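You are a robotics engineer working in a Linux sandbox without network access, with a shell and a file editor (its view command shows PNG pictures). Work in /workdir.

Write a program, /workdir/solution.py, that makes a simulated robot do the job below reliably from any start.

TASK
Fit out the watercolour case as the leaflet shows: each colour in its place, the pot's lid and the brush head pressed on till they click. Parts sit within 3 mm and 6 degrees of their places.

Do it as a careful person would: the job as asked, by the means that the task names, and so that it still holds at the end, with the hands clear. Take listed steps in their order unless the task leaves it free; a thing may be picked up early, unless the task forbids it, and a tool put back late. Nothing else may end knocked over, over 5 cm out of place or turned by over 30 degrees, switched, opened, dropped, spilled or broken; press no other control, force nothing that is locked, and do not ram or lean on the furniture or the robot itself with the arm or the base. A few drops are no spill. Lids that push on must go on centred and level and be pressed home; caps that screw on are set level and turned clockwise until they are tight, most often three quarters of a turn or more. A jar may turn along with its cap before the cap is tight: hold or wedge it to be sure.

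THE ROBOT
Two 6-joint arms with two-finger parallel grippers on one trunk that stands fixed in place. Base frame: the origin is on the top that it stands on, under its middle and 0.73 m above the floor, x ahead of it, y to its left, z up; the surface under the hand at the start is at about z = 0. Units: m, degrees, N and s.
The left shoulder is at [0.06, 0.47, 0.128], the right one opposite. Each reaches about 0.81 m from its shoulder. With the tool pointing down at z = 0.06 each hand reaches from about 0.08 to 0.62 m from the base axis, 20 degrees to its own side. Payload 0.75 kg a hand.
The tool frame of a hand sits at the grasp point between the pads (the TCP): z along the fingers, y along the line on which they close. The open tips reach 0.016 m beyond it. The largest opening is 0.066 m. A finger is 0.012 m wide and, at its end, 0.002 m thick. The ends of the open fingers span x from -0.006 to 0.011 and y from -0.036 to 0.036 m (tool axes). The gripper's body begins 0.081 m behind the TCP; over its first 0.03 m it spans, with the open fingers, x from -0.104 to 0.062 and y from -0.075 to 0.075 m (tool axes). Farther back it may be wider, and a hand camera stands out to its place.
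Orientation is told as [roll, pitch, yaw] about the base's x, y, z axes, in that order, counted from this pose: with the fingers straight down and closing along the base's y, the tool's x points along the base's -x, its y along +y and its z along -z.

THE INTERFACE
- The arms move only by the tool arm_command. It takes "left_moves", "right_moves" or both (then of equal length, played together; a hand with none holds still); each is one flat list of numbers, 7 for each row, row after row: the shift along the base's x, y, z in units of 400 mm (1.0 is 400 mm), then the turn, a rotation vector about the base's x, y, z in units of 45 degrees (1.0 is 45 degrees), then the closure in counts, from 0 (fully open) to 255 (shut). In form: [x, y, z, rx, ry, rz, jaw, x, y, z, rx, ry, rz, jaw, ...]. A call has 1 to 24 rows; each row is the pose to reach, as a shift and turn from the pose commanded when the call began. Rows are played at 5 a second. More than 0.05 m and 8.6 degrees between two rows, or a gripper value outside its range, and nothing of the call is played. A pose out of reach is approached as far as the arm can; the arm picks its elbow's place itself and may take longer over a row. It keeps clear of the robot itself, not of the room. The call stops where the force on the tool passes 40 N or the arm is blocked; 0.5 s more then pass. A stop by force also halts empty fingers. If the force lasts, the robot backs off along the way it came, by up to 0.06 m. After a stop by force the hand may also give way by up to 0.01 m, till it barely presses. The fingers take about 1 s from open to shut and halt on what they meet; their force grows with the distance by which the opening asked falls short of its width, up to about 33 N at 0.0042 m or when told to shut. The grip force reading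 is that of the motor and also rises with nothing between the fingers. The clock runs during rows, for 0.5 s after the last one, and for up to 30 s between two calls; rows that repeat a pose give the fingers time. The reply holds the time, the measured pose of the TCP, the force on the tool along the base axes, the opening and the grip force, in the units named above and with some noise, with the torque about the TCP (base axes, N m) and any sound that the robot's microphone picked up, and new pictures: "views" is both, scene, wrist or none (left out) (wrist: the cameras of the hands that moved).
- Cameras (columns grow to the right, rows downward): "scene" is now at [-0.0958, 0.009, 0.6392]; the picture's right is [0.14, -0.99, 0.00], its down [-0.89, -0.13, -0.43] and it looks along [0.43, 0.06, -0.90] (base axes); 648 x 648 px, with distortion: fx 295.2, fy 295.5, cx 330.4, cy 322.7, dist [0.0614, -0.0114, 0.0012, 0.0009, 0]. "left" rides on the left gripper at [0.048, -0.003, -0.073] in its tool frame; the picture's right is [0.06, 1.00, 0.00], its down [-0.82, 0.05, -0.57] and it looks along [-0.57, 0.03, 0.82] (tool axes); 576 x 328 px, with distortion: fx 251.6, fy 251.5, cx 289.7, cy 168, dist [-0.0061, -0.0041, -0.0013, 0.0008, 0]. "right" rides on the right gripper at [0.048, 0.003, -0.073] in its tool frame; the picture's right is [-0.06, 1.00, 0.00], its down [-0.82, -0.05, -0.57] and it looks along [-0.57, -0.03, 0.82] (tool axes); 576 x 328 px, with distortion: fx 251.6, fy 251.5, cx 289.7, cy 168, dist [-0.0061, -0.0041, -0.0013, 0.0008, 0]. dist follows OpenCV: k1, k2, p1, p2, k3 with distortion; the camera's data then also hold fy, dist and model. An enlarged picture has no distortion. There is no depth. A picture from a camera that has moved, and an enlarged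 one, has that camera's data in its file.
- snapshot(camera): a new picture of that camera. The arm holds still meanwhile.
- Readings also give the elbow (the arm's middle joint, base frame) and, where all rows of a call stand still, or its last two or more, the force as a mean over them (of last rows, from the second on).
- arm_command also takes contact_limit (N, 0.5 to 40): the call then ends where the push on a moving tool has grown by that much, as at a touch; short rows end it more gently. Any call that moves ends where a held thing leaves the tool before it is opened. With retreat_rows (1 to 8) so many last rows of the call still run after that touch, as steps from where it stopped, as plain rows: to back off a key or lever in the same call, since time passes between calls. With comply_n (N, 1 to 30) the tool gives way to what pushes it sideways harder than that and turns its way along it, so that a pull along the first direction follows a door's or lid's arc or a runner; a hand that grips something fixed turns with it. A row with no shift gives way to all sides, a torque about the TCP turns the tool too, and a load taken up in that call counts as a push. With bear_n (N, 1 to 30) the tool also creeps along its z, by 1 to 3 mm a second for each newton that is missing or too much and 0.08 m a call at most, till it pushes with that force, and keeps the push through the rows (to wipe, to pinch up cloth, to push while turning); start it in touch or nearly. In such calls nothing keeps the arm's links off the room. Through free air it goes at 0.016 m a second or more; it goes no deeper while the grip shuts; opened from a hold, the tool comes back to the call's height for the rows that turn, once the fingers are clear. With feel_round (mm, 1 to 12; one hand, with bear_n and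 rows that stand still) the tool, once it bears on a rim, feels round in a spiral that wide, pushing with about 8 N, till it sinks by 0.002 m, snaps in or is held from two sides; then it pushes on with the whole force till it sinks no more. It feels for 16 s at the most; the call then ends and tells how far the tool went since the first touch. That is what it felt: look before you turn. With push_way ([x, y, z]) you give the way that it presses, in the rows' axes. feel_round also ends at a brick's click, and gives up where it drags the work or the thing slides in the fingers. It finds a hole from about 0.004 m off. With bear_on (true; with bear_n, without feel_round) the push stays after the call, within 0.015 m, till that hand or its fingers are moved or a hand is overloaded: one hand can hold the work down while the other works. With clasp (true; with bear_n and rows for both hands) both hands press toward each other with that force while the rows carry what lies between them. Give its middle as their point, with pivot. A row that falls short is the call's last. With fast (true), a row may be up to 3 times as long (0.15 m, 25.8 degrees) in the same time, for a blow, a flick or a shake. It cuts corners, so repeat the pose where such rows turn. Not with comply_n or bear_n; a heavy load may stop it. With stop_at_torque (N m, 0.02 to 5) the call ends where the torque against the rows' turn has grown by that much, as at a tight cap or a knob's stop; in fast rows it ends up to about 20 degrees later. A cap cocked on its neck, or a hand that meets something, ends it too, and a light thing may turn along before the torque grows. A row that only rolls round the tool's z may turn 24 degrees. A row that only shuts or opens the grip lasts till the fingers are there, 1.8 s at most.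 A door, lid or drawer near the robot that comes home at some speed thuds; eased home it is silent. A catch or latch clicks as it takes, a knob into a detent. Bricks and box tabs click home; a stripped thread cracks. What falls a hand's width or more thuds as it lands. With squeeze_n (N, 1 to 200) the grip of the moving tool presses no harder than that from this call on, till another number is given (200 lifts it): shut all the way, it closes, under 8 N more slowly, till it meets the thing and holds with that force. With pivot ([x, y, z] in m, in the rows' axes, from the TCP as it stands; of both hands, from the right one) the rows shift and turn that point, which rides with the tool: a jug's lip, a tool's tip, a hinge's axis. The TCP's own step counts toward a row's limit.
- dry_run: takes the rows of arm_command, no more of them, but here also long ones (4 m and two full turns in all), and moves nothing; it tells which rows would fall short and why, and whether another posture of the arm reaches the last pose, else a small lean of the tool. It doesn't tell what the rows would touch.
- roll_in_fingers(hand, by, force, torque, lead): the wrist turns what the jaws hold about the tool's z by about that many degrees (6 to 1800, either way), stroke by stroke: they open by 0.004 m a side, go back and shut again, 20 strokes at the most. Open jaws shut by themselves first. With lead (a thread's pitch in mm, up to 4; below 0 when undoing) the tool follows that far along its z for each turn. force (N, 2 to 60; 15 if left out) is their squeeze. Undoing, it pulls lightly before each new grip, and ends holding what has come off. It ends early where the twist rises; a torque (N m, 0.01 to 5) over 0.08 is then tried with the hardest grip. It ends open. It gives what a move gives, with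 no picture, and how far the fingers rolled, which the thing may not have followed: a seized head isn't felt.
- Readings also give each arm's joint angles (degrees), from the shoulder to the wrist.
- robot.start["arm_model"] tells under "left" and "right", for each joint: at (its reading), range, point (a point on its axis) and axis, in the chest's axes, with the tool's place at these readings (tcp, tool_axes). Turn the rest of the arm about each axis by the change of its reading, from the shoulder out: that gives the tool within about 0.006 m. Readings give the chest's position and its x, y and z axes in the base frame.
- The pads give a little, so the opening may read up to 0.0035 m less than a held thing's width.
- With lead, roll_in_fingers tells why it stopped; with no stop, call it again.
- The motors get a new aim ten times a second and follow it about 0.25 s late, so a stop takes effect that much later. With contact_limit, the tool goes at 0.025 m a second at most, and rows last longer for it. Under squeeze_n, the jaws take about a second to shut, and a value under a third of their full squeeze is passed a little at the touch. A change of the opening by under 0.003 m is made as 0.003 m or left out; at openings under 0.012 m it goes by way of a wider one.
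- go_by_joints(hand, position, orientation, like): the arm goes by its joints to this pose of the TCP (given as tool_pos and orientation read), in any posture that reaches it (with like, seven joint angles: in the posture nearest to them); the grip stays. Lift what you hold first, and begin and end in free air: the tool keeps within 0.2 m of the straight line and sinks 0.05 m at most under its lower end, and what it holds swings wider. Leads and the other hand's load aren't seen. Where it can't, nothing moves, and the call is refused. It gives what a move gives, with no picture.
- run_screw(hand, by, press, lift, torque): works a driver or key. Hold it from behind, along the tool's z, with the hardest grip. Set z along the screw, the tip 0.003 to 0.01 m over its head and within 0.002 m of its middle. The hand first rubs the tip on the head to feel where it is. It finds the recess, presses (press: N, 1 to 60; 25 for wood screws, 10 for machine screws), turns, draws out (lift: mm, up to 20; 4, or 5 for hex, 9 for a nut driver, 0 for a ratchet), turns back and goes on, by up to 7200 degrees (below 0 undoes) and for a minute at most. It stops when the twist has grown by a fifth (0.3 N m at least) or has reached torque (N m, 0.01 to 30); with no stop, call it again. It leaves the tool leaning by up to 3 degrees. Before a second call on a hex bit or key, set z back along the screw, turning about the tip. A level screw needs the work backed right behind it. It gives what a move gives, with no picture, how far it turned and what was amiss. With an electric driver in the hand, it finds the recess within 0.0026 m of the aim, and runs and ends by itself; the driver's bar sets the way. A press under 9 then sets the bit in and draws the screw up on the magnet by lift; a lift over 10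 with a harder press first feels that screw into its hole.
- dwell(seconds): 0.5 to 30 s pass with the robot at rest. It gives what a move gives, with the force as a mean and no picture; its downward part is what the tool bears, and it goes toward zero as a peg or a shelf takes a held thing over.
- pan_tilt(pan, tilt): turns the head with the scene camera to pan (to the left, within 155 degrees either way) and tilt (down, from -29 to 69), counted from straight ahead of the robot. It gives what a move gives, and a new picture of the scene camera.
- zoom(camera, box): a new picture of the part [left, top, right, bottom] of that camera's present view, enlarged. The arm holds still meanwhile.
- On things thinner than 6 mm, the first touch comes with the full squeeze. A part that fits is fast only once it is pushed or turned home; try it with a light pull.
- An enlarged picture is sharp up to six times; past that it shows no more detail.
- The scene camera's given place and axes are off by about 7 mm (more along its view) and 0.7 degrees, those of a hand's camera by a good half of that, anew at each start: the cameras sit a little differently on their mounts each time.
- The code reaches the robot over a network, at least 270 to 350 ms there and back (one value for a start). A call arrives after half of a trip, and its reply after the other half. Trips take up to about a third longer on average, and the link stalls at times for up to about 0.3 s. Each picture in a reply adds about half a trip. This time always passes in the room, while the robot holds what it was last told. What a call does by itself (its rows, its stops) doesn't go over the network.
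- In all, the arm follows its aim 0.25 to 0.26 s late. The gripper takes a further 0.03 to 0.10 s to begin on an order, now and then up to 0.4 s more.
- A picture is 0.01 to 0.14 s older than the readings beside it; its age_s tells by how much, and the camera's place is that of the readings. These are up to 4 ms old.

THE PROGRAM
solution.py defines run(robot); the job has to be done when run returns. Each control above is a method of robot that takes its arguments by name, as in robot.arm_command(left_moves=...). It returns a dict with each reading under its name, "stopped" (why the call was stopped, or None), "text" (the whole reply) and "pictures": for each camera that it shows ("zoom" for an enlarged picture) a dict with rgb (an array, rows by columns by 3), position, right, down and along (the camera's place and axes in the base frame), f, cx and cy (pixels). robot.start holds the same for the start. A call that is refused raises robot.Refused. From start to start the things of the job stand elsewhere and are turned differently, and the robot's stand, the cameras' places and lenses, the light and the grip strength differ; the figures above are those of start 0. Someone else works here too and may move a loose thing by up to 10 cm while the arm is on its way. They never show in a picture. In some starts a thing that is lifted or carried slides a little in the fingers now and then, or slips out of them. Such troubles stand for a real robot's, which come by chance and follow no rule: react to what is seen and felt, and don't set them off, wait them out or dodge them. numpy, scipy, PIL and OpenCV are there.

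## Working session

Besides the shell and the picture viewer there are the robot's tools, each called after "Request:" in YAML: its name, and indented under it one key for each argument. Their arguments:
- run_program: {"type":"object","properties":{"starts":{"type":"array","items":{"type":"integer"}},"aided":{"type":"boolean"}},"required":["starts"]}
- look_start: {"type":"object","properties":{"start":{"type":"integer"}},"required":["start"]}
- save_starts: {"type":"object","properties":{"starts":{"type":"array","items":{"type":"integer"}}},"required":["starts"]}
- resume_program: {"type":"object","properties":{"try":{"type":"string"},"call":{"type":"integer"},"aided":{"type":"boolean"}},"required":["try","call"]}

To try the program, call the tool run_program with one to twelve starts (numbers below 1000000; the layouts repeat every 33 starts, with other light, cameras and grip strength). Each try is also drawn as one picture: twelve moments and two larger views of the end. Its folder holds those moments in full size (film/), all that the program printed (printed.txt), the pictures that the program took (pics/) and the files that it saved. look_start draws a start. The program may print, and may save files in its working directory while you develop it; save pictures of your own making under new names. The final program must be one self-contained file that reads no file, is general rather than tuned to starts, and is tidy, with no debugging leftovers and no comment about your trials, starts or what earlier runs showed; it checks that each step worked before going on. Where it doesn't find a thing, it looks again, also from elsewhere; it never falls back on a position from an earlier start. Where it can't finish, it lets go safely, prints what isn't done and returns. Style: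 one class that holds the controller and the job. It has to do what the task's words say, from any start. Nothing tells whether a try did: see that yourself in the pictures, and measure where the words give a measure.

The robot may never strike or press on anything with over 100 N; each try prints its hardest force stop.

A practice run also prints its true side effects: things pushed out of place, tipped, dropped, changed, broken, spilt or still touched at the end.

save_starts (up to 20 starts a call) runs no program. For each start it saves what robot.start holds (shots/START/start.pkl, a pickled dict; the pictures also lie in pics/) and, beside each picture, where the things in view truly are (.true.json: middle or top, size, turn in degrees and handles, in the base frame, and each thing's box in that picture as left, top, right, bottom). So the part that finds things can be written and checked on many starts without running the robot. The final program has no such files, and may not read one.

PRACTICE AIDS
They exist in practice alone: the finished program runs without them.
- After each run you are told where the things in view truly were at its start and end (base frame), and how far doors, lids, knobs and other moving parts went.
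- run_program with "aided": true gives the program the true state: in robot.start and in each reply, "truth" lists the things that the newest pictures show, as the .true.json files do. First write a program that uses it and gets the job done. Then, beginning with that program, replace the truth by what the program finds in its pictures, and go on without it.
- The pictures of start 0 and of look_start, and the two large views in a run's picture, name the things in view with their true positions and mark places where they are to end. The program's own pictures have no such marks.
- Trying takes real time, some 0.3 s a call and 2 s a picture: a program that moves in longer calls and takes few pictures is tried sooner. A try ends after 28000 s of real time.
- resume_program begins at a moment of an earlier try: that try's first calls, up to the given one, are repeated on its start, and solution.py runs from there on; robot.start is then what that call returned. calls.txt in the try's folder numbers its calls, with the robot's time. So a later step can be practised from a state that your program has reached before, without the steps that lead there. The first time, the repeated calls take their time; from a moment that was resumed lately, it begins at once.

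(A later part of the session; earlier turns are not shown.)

```bash
cd /workdir; ls; wc -l src/*.py main.py; cat src/j_run.py
```

```text
__pycache__
build.sh
dev
main.py
mont.py
pics
runs
shots
solution.py
src
start0
   154 src/a_geom.py
   215 src/b_shapes.py
   268 src/c_vision.py
    90 src/d_gripper.py
   234 src/e_job.py
   194 src/f_detect.py
    98 src/g_plan.py
    60 src/h_calibrate.py
   230 src/i_handle.py
   129 src/j_run.py
     3 src/z_run.py
  1675 main.py
  3350 total

    # ------------------------------------------------------------ the job

    def loose(self):
        """The parts that are not in their places."""
        settled = [self.board, self.case] + [place.thing for place in self.places]
        return [thing for thing in self.things
                if thing.shape is not STAND and all(thing is not other for other in settled)]

    def choose(self, place):
        """The loose thing that belongs in a place, if it has been found."""
        loose = [thing for thing in self.loose() if thing.shape is place.shape]
        if place.shape is not PAN or not loose:
            seat = self.seat(place)
            return min(loose, key=lambda thing: np.linalg.norm((thing.pose - seat)[:3, 3]), default=None)
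        vacant = [other.name for other in self.places if other.shape is PAN and not other.thing]
        likeness = np.array([thing.paints for thing in loose])
        pairs = linear_sum_assignment(likeness[:, [list(PAINTS).index(name) for name in vacant]], True)
        thing = {vacant[column]: loose[row] for row, column in zip(*pairs)}.get(place.name)
        if thing and (len(loose) == len(vacant) or has_paint(thing, place.name, 0.95)):
            return thing
        return None

    def nearest_to(self, thing, pose, room):
        """The loose thing that comes nearest to this one at a pose, if it leaves less than room."""
        hull = np.pad(thing.shape.hull, ((0, 0), (0, 1)))
        near = [(clearance(pose[None], hull, [other])[0], other)
                for other in self.loose() if other is not thing]
        least, other = min(near, key=lambda entry: entry[0], default=(room, None))
        return other if least < room else None

    def advance(self, place):
        """Makes one transfer: of the part that belongs in a place, or of one that is in its way."""
        if not self.choose(place):
            self.look_around(place)
        thing, seat = self.choose(place), self.seat(place)
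        plan = self.plan(thing, seat)
        blocker = self.nearest_to(thing, seat, 1 if plan else 25)
        if not plan and not blocker:
            blocker = self.nearest_to(thing, thing.pose, 25)
        if blocker:
            thing, plan = blocker, self.plan(blocker)
        if not plan:
            raise RuntimeError("the fingers can't get at the %s" % place.name)
        if not self.approach(thing, plan) or not blocker and self.choose(place) is not thing:
            return
        if not blocker and np.linalg.norm((thing.pose - seat)[:3, 3]) < 6:
            if self.check(plan.arm, thing, place):
                return
        self.take(thing, plan)
        if plan.final:
            self.put_in(plan.arm, plan.goal, place)
            self.check(plan.arm, thing, place)
        else:
            self.put_down(plan.arm, plan.goal)

    def free_hand(self, arm, gently=True):
        """Gets a hand clear after a step went wrong, and sets down what it still holds."""
        self.play(arm, np.array([arm.aim] * 4))
        if arm.held and arm.opening > arm.width - 7:
            if gently:
                self.reach(arm, shift(25 * Z) @ self.tool(arm), 5, 8, 2)
                arm.held.pose = self.tool(arm) @ inverse(arm.grasp)
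                self.put_down(arm, self.plan_rest(arm))
            else:
                self.let_go(arm)
        arm.held = None
        self.grip(arm, min(arm.opening + 9, FULL_OPENING))
        self.reach(arm, shift(40 * Z) @ self.tool(arm), 5, 8, 2)

    def recover(self):
        """Frees the hands, and looks at everything anew."""
        for attempt in range(5):
            try:
                for arm in self.arms:
                    if not arm.parked:
                        self.free_hand(arm, gently=attempt < 3)
                return self.survey()
            except self.troubles as trouble:
                self.note(trouble)
        raise RuntimeError("the hands can't get clear")

    def fill(self, place):
        """Makes a few transfers toward filling a place."""
        for _ in range(4):
            if place.base.thing and not place.thing and self.time < TIME_LIMIT:
                try:
                    self.advance(place)
                except self.troubles as trouble:
                    self.note(trouble)
                    return self.recover()

    def review(self):
        """Looks over the case with the scene camera, and reopens the places that look wrong."""
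        self.make_room(None)
        self.follow_case()
        for place in self.places:
            if place.thing and place.base.thing:
                view = self.scene_view(self.seat(place)[:3, 3], place.shape.half.max() + 12)
                if not self.sits(self.balance(view, "scene"), place.thing, place, slack=1.3):
                    place.doubted = True
        for place in self.places:
            if vars(place).pop("doubted", False):
                place.thing = None
        return all(place.thing for place in self.places)

    def note(self, trouble):
        print("Trying again:", trouble)

    def prepare(self):
        self.make_room(None)
        self.find_case()
        for arm in self.arms:
            self.calibrate(arm)
            self.park(arm)
        self.survey()

    def run(self):
        try:
            self.prepare()
            for _ in range(3):
                for model in CARRIER, PAN, DISH, BLOCK, POT, LID, HANDLE, HEAD:
                    for place in 4 * [place for place in self.places if place.shape is model]:
                        self.fill(place)
                if self.review():
                    return print("The case is fitted out.")
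        except self.troubles as trouble:
            print("Giving up:", trouble)
        print("Not done:", ", ".join(place.name for place in self.places if not place.thing) or "anything")
```

```bash
cd /workdir; cat src/i_handle.py
```

```text
    # ------------------------------------------------------------ handling

    def look_at(self, arm, *boxes):
        """A hand view of some (model, pose, margin) boxes."""
        corners = [carry(pose, grid((-1, 1), (-1, 1), (-1, 1)) * (model.half + [margin, margin, 0]))
                   for model, pose, margin in boxes]
        view = self.balance(self.hand_view(arm, np.vstack(corners)), arm.name)
        view.shade = 0.45
        return view

    def refind(self, arm, thing):
        """Measures a loose thing with the hand camera, near where it was last seen."""
        model, others = thing.shape, [other for other in self.things if other is not thing]
        view = self.look_at(arm, (model, thing.pose, 22))
        poses = [thing.pose]
        if model is CARRIER:
            poses += [thing.pose @ shift(way * CELL_PITCH * X) for way in (1, -1)]
        seen = best_of(self.examine(view, model, pose, others, 10) for pose in poses)
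        if seen.score < model.sure + 0.1 or not lies_flat(seen.pose):
            spots = sorted(self.candidates(view, model, thing.pose[:3, 3], 20), key=lambda spot: -spot.merit)
            poses = [levelled(seen.pose)] + [pose for spot in spots[:3] for pose in spot.poses]
            seen = best_of([seen] + [self.examine(view, model, pose, others) for pose in poses])
        thing.score = seen.score
        if seen.score < model.sure - 0.12:
            raise RuntimeError("the %s is not where it was" % model.name)
        thing.pose = nearest_twin(model, seen.pose, thing.pose)
        thing.paints = (thing.paints + seen.paints) / 2

    def approach(self, thing, plan):
        """Brings the hand before a thing and looks at it; tells whether the plan still holds."""
        arm, before = plan.arm, thing.pose
        tool, obstacles = thing.pose @ plan.grasp, self.obstacles(thing)
        opening = next((opening for opening in np.minimum(plan.width + np.array([18, 13]), FULL_OPENING)
                        if clearance(tool[None], gripper_points(opening), obstacles) > 2), plan.width + 8)
        self.make_room(arm)
        self.grip(arm, opening)
        back = (60 if thing.shape is CARRIER else 32) + self.standing_out(thing.shape, plan.grasp)
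        self.travel(arm, tool @ shift(-back * Z))
        self.refind(arm, thing)
        shifted, turned = np.linalg.norm(gap(thing.pose, before).reshape(2, 3), axis=1)
        thing.looks += 1
        return shifted < 6 and turned < 6 * DEG * thing.looks

    def standing_out(self, model, grasp):
        """How far a gripped thing reaches up between the fingers."""
        points = carry(inverse(grasp), model.hull)
        return -points[np.abs(points[:, 0]) < 14, 2].min()

    def take(self, thing, plan):
        """Grips a thing and lifts it."""
        arm, tool = plan.arm, thing.pose @ plan.grasp
        self.reach(arm, tool @ shift(-(5 + self.standing_out(thing.shape, plan.grasp)) * Z), 1.3)
        self.reach(arm, tool, 1.0, 6, 4)
        self.move(arm, arm.q)
        self.grip(arm, 0, squeeze_n=thing.shape.squeeze)
        off = gap(inverse(self.tool(arm)) @ thing.pose, inverse(plan.grasp))
        arm.grasp = inverse(nudged(inverse(plan.grasp), off * [1, 0, 1, 0, 1, 0]))
        arm.held, arm.width, thing.looks = thing, plan.width, 0
        if not plan.width - 7 < arm.opening < plan.width + 2.5:
            raise RuntimeError("the fingers closed to %.0f mm on the %s" % (arm.opening, thing.shape.name))
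        self.reach(arm, shift(30 * Z) @ self.tool(arm), 5, 10)

    def measure_grasp(self, arm):
        """Finds how the held thing sits between the fingers."""
        thing = arm.held
        view = self.look_at(arm, (thing.shape, self.tool(arm) @ inverse(arm.grasp), 12))
        tool = self.tool(arm)
        before = thing.pose = tool @ inverse(arm.grasp)
        for extent, roll, pitch, depth in ((8, 2, 15, 6), (3, 1.5, 5, 3)):
            turns = spin(tool, grid((-roll, 0, roll), np.linspace(-pitch, pitch, 9), [0]))
            starts = [*matches(view, thing, extent, turns, np.linspace(-depth, depth, 5), count=3),
                      *shift(spin(tool, grid((-1.5, 1.5), [0], (-1.5, 1.5)))) @ thing.pose, thing.pose]
            fit_best(view, thing, starts, [(thing, leeway((1.5, 0.5, 1), (0.7, 3, 0.7), tool))])
            if thing.match > 0.55 and np.linalg.norm((thing.pose - before)[:3, 3]) < 2:
                break
        if thing.match < 0.3:
            raise RuntimeError("the %s is not seen in the hand" % thing.shape.name)
        thing.pose = nearest_twin(thing.shape, thing.pose, before)
        arm.grasp = inverse(thing.pose) @ tool

    def register(self, arm, place):
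        """Corrects the arm's calibration, for the moment, on what the hand camera shows around a place."""
        base = place.base.thing
        view = self.look_at(arm, (place.shape, self.seat(place), 45))
        if arm.held:
            arm.held.pose = self.tool(arm) @ inverse(arm.grasp)
        priors = [(self.case, None)]
        if base is not self.case:
            base.pose = nearest_twin(base.shape, self.seat(place.base), base.pose)
            priors.append((base, leeway((0.8, 0.8, 0.3), (0.2, 0.2, 0.5) if base.shape is CARRIER else 1)))
        latest, starts = view.pose, [view.pose]
        for thing, _ in priors:
            found = matches(view, thing, 9, grid([0], [0], (-1, 0, 1)), (-4, -2, 0, 2, 4), self.things, 3)
            starts += [*(thing.pose @ inverse(found) @ latest)]
        view.pose = inverse(arm.drift) @ latest
        fit_best(view, view, starts, priors, self.things, leeway((3, 3, 1.2), (0.25, 0.25, 0.7)))
        arm.drift = view.pose @ inverse(latest) @ arm.drift

    def seat(self, place):
        return place.base.thing.pose @ place.seat

    def lower(self, arm, goal, height):
        """Lowers the held thing, as far as it goes, to a height above a pose; returns its height."""
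        self.move(arm, self.joints(arm, shift(height * Z) @ goal @ arm.grasp), 2.5, free=False)
        return self.height(arm, goal)

    def height(self, arm, goal):
        return (self.tool(arm) @ inverse(arm.grasp) - goal)[2, 3]

    def pushing_aim(self, arm, goal, force):
        """Joint aims under which the soft arm pushes the held thing straight down toward a pose."""
        q = self.joints(arm, shift(self.height(arm, goal) * Z) @ goal @ arm.grasp)
        give = -self.slopes(arm, inverse(arm.grasp))[2] / STIFFNESS
        return q + lead(q, np.array([0, 0.9, 0.9, 0, 0, 0])) + arm.bias + force * give

    def press(self, arm, goal, clicks):
        """Presses the held thing home, harder by steps, till one more click has been heard."""
        for force in range(6, 48, 4):
            if self.clicks > clicks or arm.force[2] > 33:
                break
            if self.height(arm, goal) < -4:
                raise RuntimeError("the %s has missed its seat" % arm.held.shape.name)
            self.play(arm, np.linspace(arm.aim, self.pushing_aim(arm, goal, force), 3)[[1, 2, 2]])

    def let_go(self, arm):
        thing, width = arm.held, max(arm.opening, arm.width)
        self.move(arm, arm.q, free=False)
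        thing.pose, arm.held = self.tool(arm) @ inverse(arm.grasp), None
        self.grip(arm, width + 8)
        back = self.standing_out(thing.shape, arm.grasp)
        self.reach(arm, self.tool(arm) @ shift(-(back + 6) * Z), 3, 8, 2)
        self.reach(arm, self.tool(arm) @ shift(-30 * Z), 5, 20, 2)

    def put_down(self, arm, goal):
        """Sets the held thing down on a free spot."""
        self.travel(arm, shift(18 * Z) @ goal @ arm.grasp)
        self.measure_grasp(arm)
        self.reach(arm, shift(6 * Z) @ goal @ arm.grasp, 1.5)
        for height in (-3, -6, -9):
            if self.lower(arm, goal, height) > height + 2:
                break
        thing = arm.held
        self.let_go(arm)
        thing.pose = shift((goal - thing.pose)[2, 3] * Z) @ thing.pose

    def aim_at(self, arm, place, goal):
        """Looks at the held thing and at its place; returns the pose that it is to have there."""
        self.measure_grasp(arm)
        self.register(arm, place)
        goal = nearest_twin(place.shape, self.seat(place), goal)
        tool = (goal @ arm.grasp)[None]
        room = clearance(tool, gripper_points(arm.width + 6), self.obstacles(arm.held))
        if room[0] < -2 or np.isinf(self.strain(arm, tool)[0]):
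            raise RuntimeError("the %s sits badly in the hand" % place.name)
        return goal

    def plunge(self, arm, goal, place):
        """Lines the held thing up over the rim of its seat and dips it in by the shoulder."""
        if self.height(arm, goal) < place.depth + 1.5:
            self.move(arm, self.swung(arm, arm.q, place.depth + 4.5 - self.height(arm, goal)), 2.5, free=False)
        rim = self.joints(arm, shift(place.depth * Z) @ goal @ arm.grasp)
        above = np.clip(self.height(arm, goal) - place.depth, 2.5, 4.5)
        self.reach(arm, self.tool(arm, self.swung(arm, rim, above)), 0.4 + 0.2 * place.play, tries=6, upright=0.25)
        self.move(arm, self.swung(arm, arm.q, place.depth - 4 - self.height(arm, goal)), 2.5, free=False)

    def rub(self, arm, goal, radius):
        """Slides the held thing round on the rim, by the wrist alone, so that it can drop in."""
        foot = inverse(arm.grasp) @ shift(-arm.held.shape.half[2] * Z)
        radii = radius + np.r_[-1.2, np.linspace(-0.7, 0, 16), -radius * np.array([0.3, 0.6, 1])]
        spiral = turn(Z, np.arange(len(radii)) * np.pi / 4)[:, :2, 0] * radii[:, None]
        aims = np.tile(self.pushing_aim(arm, goal, 3.5), (len(radii), 1))
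        aims[:, 3:5] += spiral @ np.linalg.inv(self.slopes(arm, foot)[:2, 3:5]).T
        self.play(arm, aims)

    def has_entered(self, arm, goal, place):
        return self.height(arm, goal) < place.depth - 2

    def put_in(self, arm, goal, place):
        """Puts the held thing into its place, by what the hand camera shows of both."""
        self.travel(arm, shift((place.depth + 20) * Z) @ goal @ arm.grasp)
        goal = self.aim_at(arm, place, goal)
        self.reach(arm, shift((place.depth + 6) * Z) @ goal @ arm.grasp, 1.5)
        clicks, correction = self.clicks, np.zeros(3)
        for attempt in range(12):
            goal = shift(correction) @ self.aim_at(arm, place, goal)
            if not self.has_entered(arm, goal, place):
                self.plunge(arm, goal, place)
            if not self.has_entered(arm, goal, place):
                sight = (self.tool(arm) @ arm.mount - goal)[:3, 3] - (place.depth - place.shape.half[2]) * Z
                step = 0.7 * np.clip(self.height(arm, goal) - place.depth + 0.2, -1, 2) * sight / sight[2]
                correction, goal = correction + step, shift(step) @ goal
            for radius in (2, 2.8, 3.6, 4.4)[:2 * attempt + 2]:
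                if not self.has_entered(arm, goal, place):
                    self.rub(arm, goal, radius)
            if self.has_entered(arm, goal, place):
                break
        else:
            raise RuntimeError("the %s doesn't go in" % place.name)
        for height in np.arange(place.depth - 7, -5, -4):
            if self.height(arm, goal) < 0.8 or self.lower(arm, goal, height) > height + 4:
                break
        if place.snaps:
            self.press(arm, goal, clicks)
        place.clicked = self.clicks > clicks
        self.let_go(arm)

    def sits(self, view, thing, place, slack=1.0):
        """Measures a thing near a place, and tells whether it sits in it."""
        seat = nearest_twin(thing.shape, self.seat(place), thing.pose)
        seen = SimpleNamespace(shape=thing.shape, pose=thing.pose)
        others = [other for other in self.things if other is not thing]
        starts = [*matches(view, seen, 5, others=others, count=2), thing.pose, seat]
        fit_best(view, seen, starts, [(seen, leeway((2, 2, 1), (1.5, 1.5, 3)))], others)
        off = gap(nearest_twin(thing.shape, seen.pose, seat), seat) / slack / (1 + place.snaps)
        seen.paints = colour_fit(view, thing.shape, seen.pose[None], others)[0]
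        self.seen = seen
        if place.shape is PAN and not has_paint(seen, place.name, 0.6):
            thing.paints = seen.paints
            return False
        return (seen.match > 0.4 / slack and np.linalg.norm(off[:2]) < 2.2 and off[2] < 2
                and np.linalg.norm(off[3:]) < 4 * DEG)

    def check(self, arm, thing, place):
        """Looks whether a thing sits in its place and, if so, notes the place as filled."""
        self.register(arm, place)
        view = self.look_at(arm, (thing.shape, self.seat(place), 15))
        if self.sits(view, thing, place) and (place.clicked or not place.snaps):
            place.thing, thing.pose = thing, nearest_twin(thing.shape, self.seat(place), thing.pose)
        return place.thing is thing
```

```bash
cd /workdir; cat src/a_geom.py src/b_shapes.py
```

```text
"""Fits out the watercolour case with two arms, a scene camera and two hand cameras.

Every part has an edge model that is searched for and fitted in enlarged pictures. Cameras and
arms are calibrated on the case. A part is measured just before it is gripped, again in the hand
together with its place, and once more after it is let go. Lengths are in mm, angles in radians.
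"""
from types import SimpleNamespace

import cv2
import numpy as np
from numpy.lib.stride_tricks import sliding_window_view
from scipy.optimize import least_squares, linear_sum_assignment
from scipy.spatial.transform import Rotation

DEG = np.pi / 180
X, Y, Z = np.eye(3)


# ---------------------------------------------------------------- rigid motions

def unit(v):
    return v / (np.linalg.norm(v, axis=-1, keepdims=True) + 1e-12)


def rigid(rotation=np.eye(3), place=np.zeros(3)):
    """Poses (4 x 4) from rotation matrices and places; leading axes broadcast."""
    lead = np.broadcast_shapes(np.shape(rotation)[:-2], np.shape(place)[:-1])
    pose = np.zeros(lead + (4, 4))
    pose[..., :3, :3], pose[..., :3, 3], pose[..., 3, 3] = rotation, place, 1
    return pose


def shift(place):
    return rigid(place=place)


def turn(axis, angle=1.0):
    """Poses turned by the rotation vectors axis * angle."""
    vector = np.asarray(axis, float) * np.asarray(angle, float)[..., None]
    matrices = Rotation.from_rotvec(vector.reshape(-1, 3)).as_matrix()
    return rigid(matrices.reshape(vector.shape + (3,)))


def inverse(pose):
    back = np.swapaxes(pose[..., :3, :3], -1, -2)
    return rigid(back, -(back @ pose[..., :3, 3:])[..., 0])


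def spin(pose, vectors):
    return vectors @ np.swapaxes(pose[..., :3, :3], -1, -2)


def carry(pose, points):
    return spin(pose, points) + pose[..., None, :3, 3]


def nudged(pose, step):
    """The pose shifted by step[:3] and turned about its own origin by step[3:], in outer axes."""
    return rigid(turn(step[3:])[:3, :3] @ pose[:3, :3], pose[:3, 3] + step[:3])


def gap(pose, base):
    """The step that nudges base into pose."""
    rotation = Rotation.from_matrix(pose[:3, :3] @ base[:3, :3].T)
    return np.r_[pose[:3, 3] - base[:3, 3], rotation.as_rotvec()]


def angle_between(a, b):
    return np.arccos(np.clip((unit(a) * unit(b)).sum(-1), -1, 1))


def lies_flat(pose):
    """Whether one of the pose's axes is upright."""
    return np.abs(pose[..., 2, :3]).max(-1) > np.cos(2 * DEG)


def levelled(pose, axis=None):
    """The pose turned the shortest way till one of its axes, by default the nearest, is upright."""
    if axis is None:
        nearest = np.abs(pose[2, :3]).argmax()
        axis = np.eye(3)[nearest] * np.sign(pose[2, nearest])
    up = spin(pose, axis)
    return nudged(pose, np.r_[0, 0, 0, unit(np.cross(up, Z) + 1e-9 * X) * angle_between(up, Z)])


def all_pairs(first, second):
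    """Every pose of first followed by every pose of second."""
    return (first.reshape(-1, 1, 4, 4) @ second.reshape(1, -1, 4, 4)).reshape(-1, 4, 4)


def grid(*axes):
    return np.stack(np.meshgrid(*axes, indexing="ij"), -1).reshape(-1, len(axes)).astype(float)


# ---------------------------------------------------------------- arm kinematics

def arm_links(model, chest):
    """Link sizes and joint ranges from the robot's arm model, for joints about z, y, y, z, y, z."""
    moving = [0, 1, 3, 4, 5, 6]
    points, axes = 1000 * np.array(model["point"])[moving], np.array(model["axis"])[moving]
    fore = points[4] - points[2]
    hand = 1000 * np.array(model["tcp"]) - points[4]
    signs = np.sign([axes[0, 2], 1, 1, axes[3] @ fore, 1, axes[5] @ hand])
    upper = points[2] - points[1]
    pitch = DEG * model["at"][1]
    upper_lean = np.arcsin(upper @ np.cross(axes[1], Z) / np.linalg.norm(upper)) - pitch
    return SimpleNamespace(
        shoulder=1000 * np.array(chest) + points[1], upper=np.linalg.norm(upper),
        upper_lean=upper_lean, fore=np.linalg.norm(fore), hand=np.linalg.norm(hand),
        limits=np.sort(DEG * np.array(model["range"])[moving] * signs[:, None]))


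def forward(links, q):
    """Tool poses for joint angles q (..., 6)."""
    q = np.moveaxis(np.asarray(q, float), -1, 0)
    waist = turn(Z, q[0])
    upper, fore = waist @ turn(Y, q[1] + links.upper_lean), waist @ turn(Y, q[1] + q[2])
    tool = fore @ turn(Z, q[3]) @ turn(Y, q[4]) @ turn(Z, q[5])
    tool[..., :3, 3] = (links.shoulder + links.upper * upper[..., :3, 2]
                        + links.fore * fore[..., :3, 2] + links.hand * tool[..., :3, 2])
    return tool


def backward(links, tool):
    """Joint angles with the elbow up and the wrist bent down; out of reach the arm is straight."""
    x, y, z = np.moveaxis(tool[..., :3, 3] - links.hand * tool[..., :3, 2] - links.shoulder, -1, 0)
    waist, out = np.arctan2(y, x), np.hypot(x, y)
    span, slope = np.hypot(out, z), np.arctan2(out, z)
    a, b = links.upper, links.fore
    upper = slope - np.arccos(np.clip((a * a + span ** 2 - b * b) / (2 * a * span), -1, 1))
    fore = slope + np.arccos(np.clip((b * b + span ** 2 - a * a) / (2 * b * span), -1, 1))
    w = turn(Y, -fore) @ turn(Z, -waist) @ tool
    shoulder = upper - links.upper_lean
    return np.stack([waist, shoulder, fore - shoulder, np.arctan2(w[..., 1, 2], w[..., 0, 2]),
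                     np.arccos(np.clip(w[..., 2, 2], -1, 1)),
                     np.arctan2(w[..., 2, 1], -w[..., 2, 0])], -1)


def lead(q, heading):
    """How far the aims must lie ahead of the soft joints: for weight, and for friction."""
    upper, fore = np.sin(q[1]), np.sin(q[1] + q[2])
    sag = np.array([0, 1.05 * upper + 0.78 * fore, 0.6 * fore, 0, 0, 0])
    friction = np.array([0.27, 0.27 + 0.36 * abs(sag[1]), 0.42, 0.11, 0.11, 0.33])
    return DEG * (friction * heading - sag)


def thrifty_step(slopes, error):
    """A joint step against a weighted error; as every move scatters, it moves few joints."""
    slopes[:3, 5] = 0
    choices = slopes * grid(*[(0, 1)] * 6)[1:, None]
    steps = np.linalg.pinv(choices, 1e-9) @ error
    scatter = choices * DEG * np.array([0.09, 0.12, 0.16, 0.08, 0.1, 0.12])
    return steps[np.argmin(((steps @ slopes.T - error) ** 2).sum(1) + (scatter ** 2).sum((1, 2)))]


# ---------------------------------------------------------------- edge models
# A row of an edge table: point, direction, the normals of the two faces that meet there, radius
# of rounding, side and slope (for the outline of a round wall), weight, and polarity (1 where
# the inside of a loop is known to be darker).

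def edge_rows(points, direction, faces, radius=0, side=0, slope=0, weight=1, polarity=0):
    vectors = [np.broadcast_to(v, points.shape) for v in (points, direction, *faces)]
    numbers = [np.broadcast_to(n, len(points)) for n in (radius, side, slope, weight, polarity)]
    return np.column_stack(vectors + numbers).astype(float)


def meeting_faces(kind, out):
    return {"flat": (Z, Z), "top": (Z, out), "foot": (-Z, out), "floor": (-out, -out)}[kind]


def line(a, b, count, faces=(Z, Z), **traits):
    a, b = np.array(a, float), np.array(b, float)
    along = (np.arange(count) + 0.9) / (count + 0.8)
    return edge_rows(a + along[:, None] * (b - a), unit(b - a), faces, **traits)


def frame(centre, size, counts, kind="flat", **traits):
    """A level rectangle, run through anticlockwise."""
    corners = centre + np.array([[-1, -1, 0], [1, -1, 0], [1, 1, 0], [-1, 1, 0]]) * [*size, 0] / 2
    return np.vstack([line(corners[i], corners[(i + 1) % 4], counts[i % 2],
                           meeting_faces(kind, out), **traits)
                      for i, out in enumerate((-Y, X, Y, -X))])


def ring(centre, diameter, count, kind="flat", **traits):
    out = turn(Z, (np.arange(count) + 0.5) * 2 * np.pi / count)[:, :3, 0]
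    return edge_rows(centre + out * diameter / 2, np.cross(Z, out), meeting_faces(kind, out),
                     **traits)


def cuboid(size, counts, radius=0, foot=0):
    """The edges of a box, rounded by radius; at the foot, shade hides that much more of it."""
    x, y, z = np.array(size) - 2 * radius
    uprights = [line((a * x / 2, b * y / 2, radius), (a * x / 2, b * y / 2, radius + z), counts[2],
                     (a * X, b * Y), radius=radius) for a in (1, -1) for b in (1, -1)]
    return np.vstack([frame((radius + z) * Z, (x, y), counts, "top", radius=radius),
                      frame((radius + foot) * Z, (x, y), counts, "foot", radius=radius), *uprights])


def wall(profile, count):
    """Both outlines of a round wall with this profile of (height, diameter) pairs."""
    rows, along = [], (np.arange(count) + 0.7) / (count + 0.4)
    for (z0, d0), (z1, d1) in zip(profile, profile[1:]):
        rows += [edge_rows(np.outer(z0 + along * (z1 - z0), Z), Z, (Z, Z), side=side,
                           radius=(d0 + along * (d1 - d0)) / 2, slope=(d1 - d0) / (z1 - z0) / 2)
                 for side in (1, -1)]
    return np.vstack(rows)


def pocket(centre, size, depth, counts):
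    """Rim and floor of a rectangular hollow or, if size is one number, of a round one."""
    loop = ring if np.isscalar(size) else frame
    return np.vstack([loop(np.array(centre, float), size, counts),
                      loop(centre - depth * Z, size, counts, "floor", weight=0.7)])


def outline(edges, eye):
    """Points, directions and weights (0 if unseen) of the edges for eyes in the model's frame."""
    point, direction, face_a, face_b = (edges[:, i:i + 3] for i in (0, 3, 6, 9))
    radius, side, slope, weight = edges[:, 12:16].T
    sight = eye[..., None, :] - point
    ray = unit(sight)
    facing_a, facing_b = (ray * face_a).sum(-1), (ray * face_b).sum(-1)
    crease = np.minimum(facing_a, facing_b) > 0
    middle, grazing = unit(face_a + face_b), unit(np.cross(direction, ray))
    grazing *= np.sign((grazing * middle).sum(-1))[..., None]
    out = np.where(crease[..., None], middle, grazing)
    slant = np.where(crease, np.minimum(1, 3 * np.minimum(facing_a, facing_b)), 1)
    seen = (weight * slant * np.linalg.norm(np.cross(direction, ray), axis=-1)
            * (np.maximum(facing_a, facing_b) > 0) * np.where(crease & (radius > 0), 0.2, 1))
    direction = np.broadcast_to(direction, out.shape).copy()
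    k = side != 0
    if k.any():
        level = sight[..., k, :] * [1, 1, 0]
        cos = (slope[k] * sight[..., k, 2] + radius[k]) / (np.linalg.norm(level, axis=-1) + 1e-9)
        cos = np.clip(cos, -1, 1)[..., None]
        out[..., k, :] = unit(level) * cos + np.cross(Z, unit(level)) * side[k, None] * np.sqrt(1 - cos ** 2)
        direction[..., k, :] = Z + slope[k, None] * out[..., k, :]
        seen[..., k] = weight[k] * (np.abs(cos[..., 0]) < 0.9)
    return point + radius[:, None] * out, direction, seen


def patch(centre, u, v, colour):
    """A row of a skin table: a face's middle, its half sides, and its colour (white is 1)."""
    return np.r_[centre, u, v, np.broadcast_to(colour, 3)]


def box_skin(size, inset, colour, top_colour):
    half, rows = np.array(size) / 2, []
    for i, sign in grid(range(3), (1, -1)).astype(int):
        u, v = (np.eye(3)[(i + k) % 3] * (half - inset) for k in (1, 2))
        rows.append(patch(half[2] * Z + sign * np.eye(3)[i] * half, u, sign * v,
                          top_colour if i == 2 and sign > 0 else colour))
    return rows


def round_skin(low, high, diameter, colour):
    return [patch((low + high) / 2 * Z + out * diameter / 2, np.cross(Z, out) * diameter / 16,
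                  (high - low) / 2 * Z, colour)
            for out in turn(Z, np.arange(12) * np.pi / 6)[:, :3, 0]]


def shape(name, size, edges, skin=np.zeros((0, 12)), is_round=False, leans=((0, 1),), grip=0,
          sure=0.6, squeeze=200):
    """A model whose origin is the middle of its bounding box; its tables start from its foot.

    leans lists the ways it is looked for: (degrees off upright, number of directions). It is
    gripped on its axis, grip above its middle, and counts as found from a score of sure on.
    """
    edges, skin, half = np.vstack(edges), np.array(skin, float), np.array(size) / 2
    edges[:, 2] -= half[2]
    skin[:, 2] -= half[2]
    hull = grid(*[np.linspace(-1, 1, 3 + int(h / 4)) for h in half])
    hull = hull[np.abs(hull).max(1) == 1]
    if is_round:
        hull[:, :2] = unit(hull[:, :2]) * np.abs(hull[:, :2]).max(1, keepdims=True)
    return SimpleNamespace(name=name, half=half, edges=edges, skin=skin, hull=hull * half,
                           is_round=is_round, leans=leans, grip=grip, sure=sure, squeeze=squeeze)


def attitudes(model, cell):
    """Turned poses to look for a model in, so close together that one fits within about a cell."""
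    steps = int(np.pi * np.linalg.norm(model.half[:2 + model.is_round]) / cell / 1.9) + 1
    poses = []
    for degrees, count in model.leans:
        leaning = turn(turn(Z, np.arange(count) * np.pi / count)[:, :3, 0], DEG * degrees)
        yaws = 2 * steps if 0 < degrees < 180 else 1 if model.is_round else steps
        poses.append(all_pairs(turn(Z, np.arange(yaws) * np.pi / steps), leaning))
    return np.concatenate(poses)


PAINTS = {"yellow": (0.95, 0.80, 0.12), "orange": (0.94, 0.45, 0.14), "red": (0.81, 0.21, 0.19),
          "pink": (0.92, 0.46, 0.65), "purple": (0.41, 0.24, 0.59), "blue": (0.17, 0.29, 0.70),
          "teal": (0.14, 0.60, 0.60), "green": (0.23, 0.55, 0.20), "beige": (0.85, 0.71, 0.52),
          "brown": (0.41, 0.25, 0.17), "grey": (0.55, 0.57, 0.60), "black": (0.18, 0.19, 0.19)}
ANY_PAINT, WOOD, SLATE = -1, np.array([0.55, 0.39, 0.295]), np.array([0.41, 0.47, 0.49])
CELL_PITCH, CELL_DEPTH = 26.0, 4.5

BOARD = shape("board", (320, 820, 12), [frame(12 * Z, (320, 820), (10, 24))])
CASE = shape("case", (189.8, 271.5, 22), [
    cuboid((189.8, 271.5, 22), (20, 28, 1)),
    pocket((60.8, 38.2, 22), (40, 168.6), 4.2, (6, 22)),
    pocket((0.7, 38.2, 22), (40, 168.6), 4.2, (6, 22)),
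    pocket((-57.7, 88.5, 22), 51.6, 6.2, 28),
    pocket((-57.8, 12.1, 22), (34.2, 52.3), 7, (6, 9)),
    pocket((52.7, -92.5, 22), 43.1, 11.5, 28),
    ring((-42.6, -92.6, 22), 12.6, 14),
    frame((-77.6, -85.6, 22), (14.3, 50.5), (3, 8))])
PAN = shape("pan", (20, 31, 14), [
    cuboid((20, 31, 13.6), (6, 9, 4), radius=1.2, foot=0.8),
    frame(14 * Z, (17.8, 28.7), (6, 9), polarity=1)],
    box_skin((20, 31, 14), 2.4, 1.08, ANY_PAINT),
    leans=((0, 1), (16, 4), (32, 6), (48, 6), (68, 4), (90, 2), (120, 2), (180, 1)), grip=0.5)
CARRIER = shape("carrier", (166, 38, 12), [
    cuboid((166, 38, 12), (28, 8, 2)),
    *[pocket(((i - 2.5) * CELL_PITCH, 0, 12), (21.6, 32.8), CELL_DEPTH, (3, 4)) for i in range(6)]],
    leans=((0, 1), (4.5, 2), (9, 4), (14, 4), (22, 1)), grip=0.5)
DISH = shape("dish", (50, 50, 18), [
    ring(18 * Z, 50, 32, "top"), pocket((0, 0, 18), 43.9, 14, 32), ring(0 * Z, 50, 32, "foot"),
    wall([(0, 50), (18, 50)], 3)],
    [patch(4 * Z, 8 * X, 8 * Y, 0.95), *round_skin(3, 15, 50, 1)],
    True, ((0, 1), (12, 1), (24, 1), (36, 1)))
BLOCK = shape("block", (50, 32, 22), [cuboid((50, 32, 22), (12, 8, 5), radius=3.1)],
              box_skin((50, 32, 22), 4, (0.6, 0.8, 0.92), (0.5, 0.75, 0.92)),
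              leans=((0, 1), (14, 4), (28, 6), (42, 4), (90, 2)), sure=0.48, squeeze=4)
POT = shape("pot", (42, 42, 47.5), [
    ring(47.5 * Z, 35, 28, "top"), ring(47.5 * Z, 31, 28, polarity=1),
    ring(2 * Z, 38, 28, "foot", radius=2), wall([(3, 42), (33, 42)], 8)],
    round_skin(5, 30, 42, 1),
    True, ((0, 1), (10, 1), (20, 1), (30, 1), (40, 1), (75, 1), (90, 1), (105, 1)))
LID = shape("lid", (41, 41, 12), [
    ring(11 * Z, 39, 36, "top", radius=1), ring(0 * Z, 41, 36, "foot"),
    wall([(0, 41), (11, 41)], 3)],
    [patch(12 * Z, 12.5 * X, 12.5 * Y, (0.26, 0.42, 0.8))],
    True, ((0, 1), (14, 1), (28, 1), (42, 1)), grip=-2, sure=0.5)
HANDLE = shape("handle", (12, 12, 81), [
    wall([(0, 12), (70, 12)], 16), ring(70 * Z, 12, 14, "top"), ring(0 * Z, 12, 12, "foot"),
    wall([(71, 6), (80, 6)], 3), ring(81 * Z, 3.8, 6, "top")],
    round_skin(18, 66, 11, (0.75, 0.56, 0.12)), True, ((0, 1), (5, 1), (90, 1)), grip=14, sure=0.45)
HEAD = shape("head", (12, 12, 57.6), [
    wall([(0, 12), (17.6, 12), (32.7, 7.7)], 5), ring(0 * Z, 12, 24, "foot"),
    ring(32.5 * Z, 7.8, 12, "foot"), wall([(32.7, 7.7), (38.7, 8.4), (44.7, 7), (50.7, 4.4), (57.6, 0.6)], 2)],
    [*round_skin(3, 24, 10, 0.2), *round_skin(36, 48, 6, (0.66, 0.47, 0.35))],
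    True, ((0, 1), (90, 1)), grip=-21)
STAND = shape("stand", (40, 40, 15.5), [cuboid((40, 40, 15.5), (8, 8, 2)), ring(15.5 * Z, 14, 12)],
              [patch(15.5 * Z + 14 * out, 3 * out, 17 * np.cross(Z, out), (0.88, 0.75, 0.55))
               for out in (X, Y, -X, -Y)], sure=0.42)

PARTS = STAND, HEAD, HANDLE, POT, LID, DISH, BLOCK, CARRIER, PAN


def leaflet(case):
    """The places in the leaflet's order: a part sinks by depth into the seat on its base, with some play."""
    def place(name, model, base, x, y, depth, play, yaw=0, snaps=False):
        top = (base.shape.half[2] + model.half[2] - depth) * Z
        return SimpleNamespace(name=name, shape=model, base=base, depth=depth, play=play, snaps=snaps,
                               thing=None, clicked=False, seat=shift(top + [x, y, 0]) @ turn(Z, DEG * yaw))

    root = SimpleNamespace(shape=CASE, thing=case)
    carriers = [place(row + " carrier", CARRIER, root, x, 38.2, 4.2, 1.1, 90)
                for row, x in (("far", 60.8), ("near", 0.7))]
    pans = [place(paint, PAN, carriers[i // 6], (2.5 - i % 6) * CELL_PITCH, 0, CELL_DEPTH, 0.8)
            for i, paint in enumerate(PAINTS)]
    pot = place("pot", POT, root, 52.7, -92.5, 11.5, 0.55)
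    handle = place("brush handle", HANDLE, root, -42.6, -92.6, 16.4, 0.3)
    return [*carriers, *pans, place("dish", DISH, root, -57.7, 88.5, 6.2, 0.8),
            place("block", BLOCK, root, -57.8, 12.1, 6.5, 1.1, 90), pot,
            place("lid", LID, pot, 0, 0, 8.4, 0.6, snaps=True), handle,
            place("brush head", HEAD, handle, 0, 0, 11, 0.4, snaps=True)]
```

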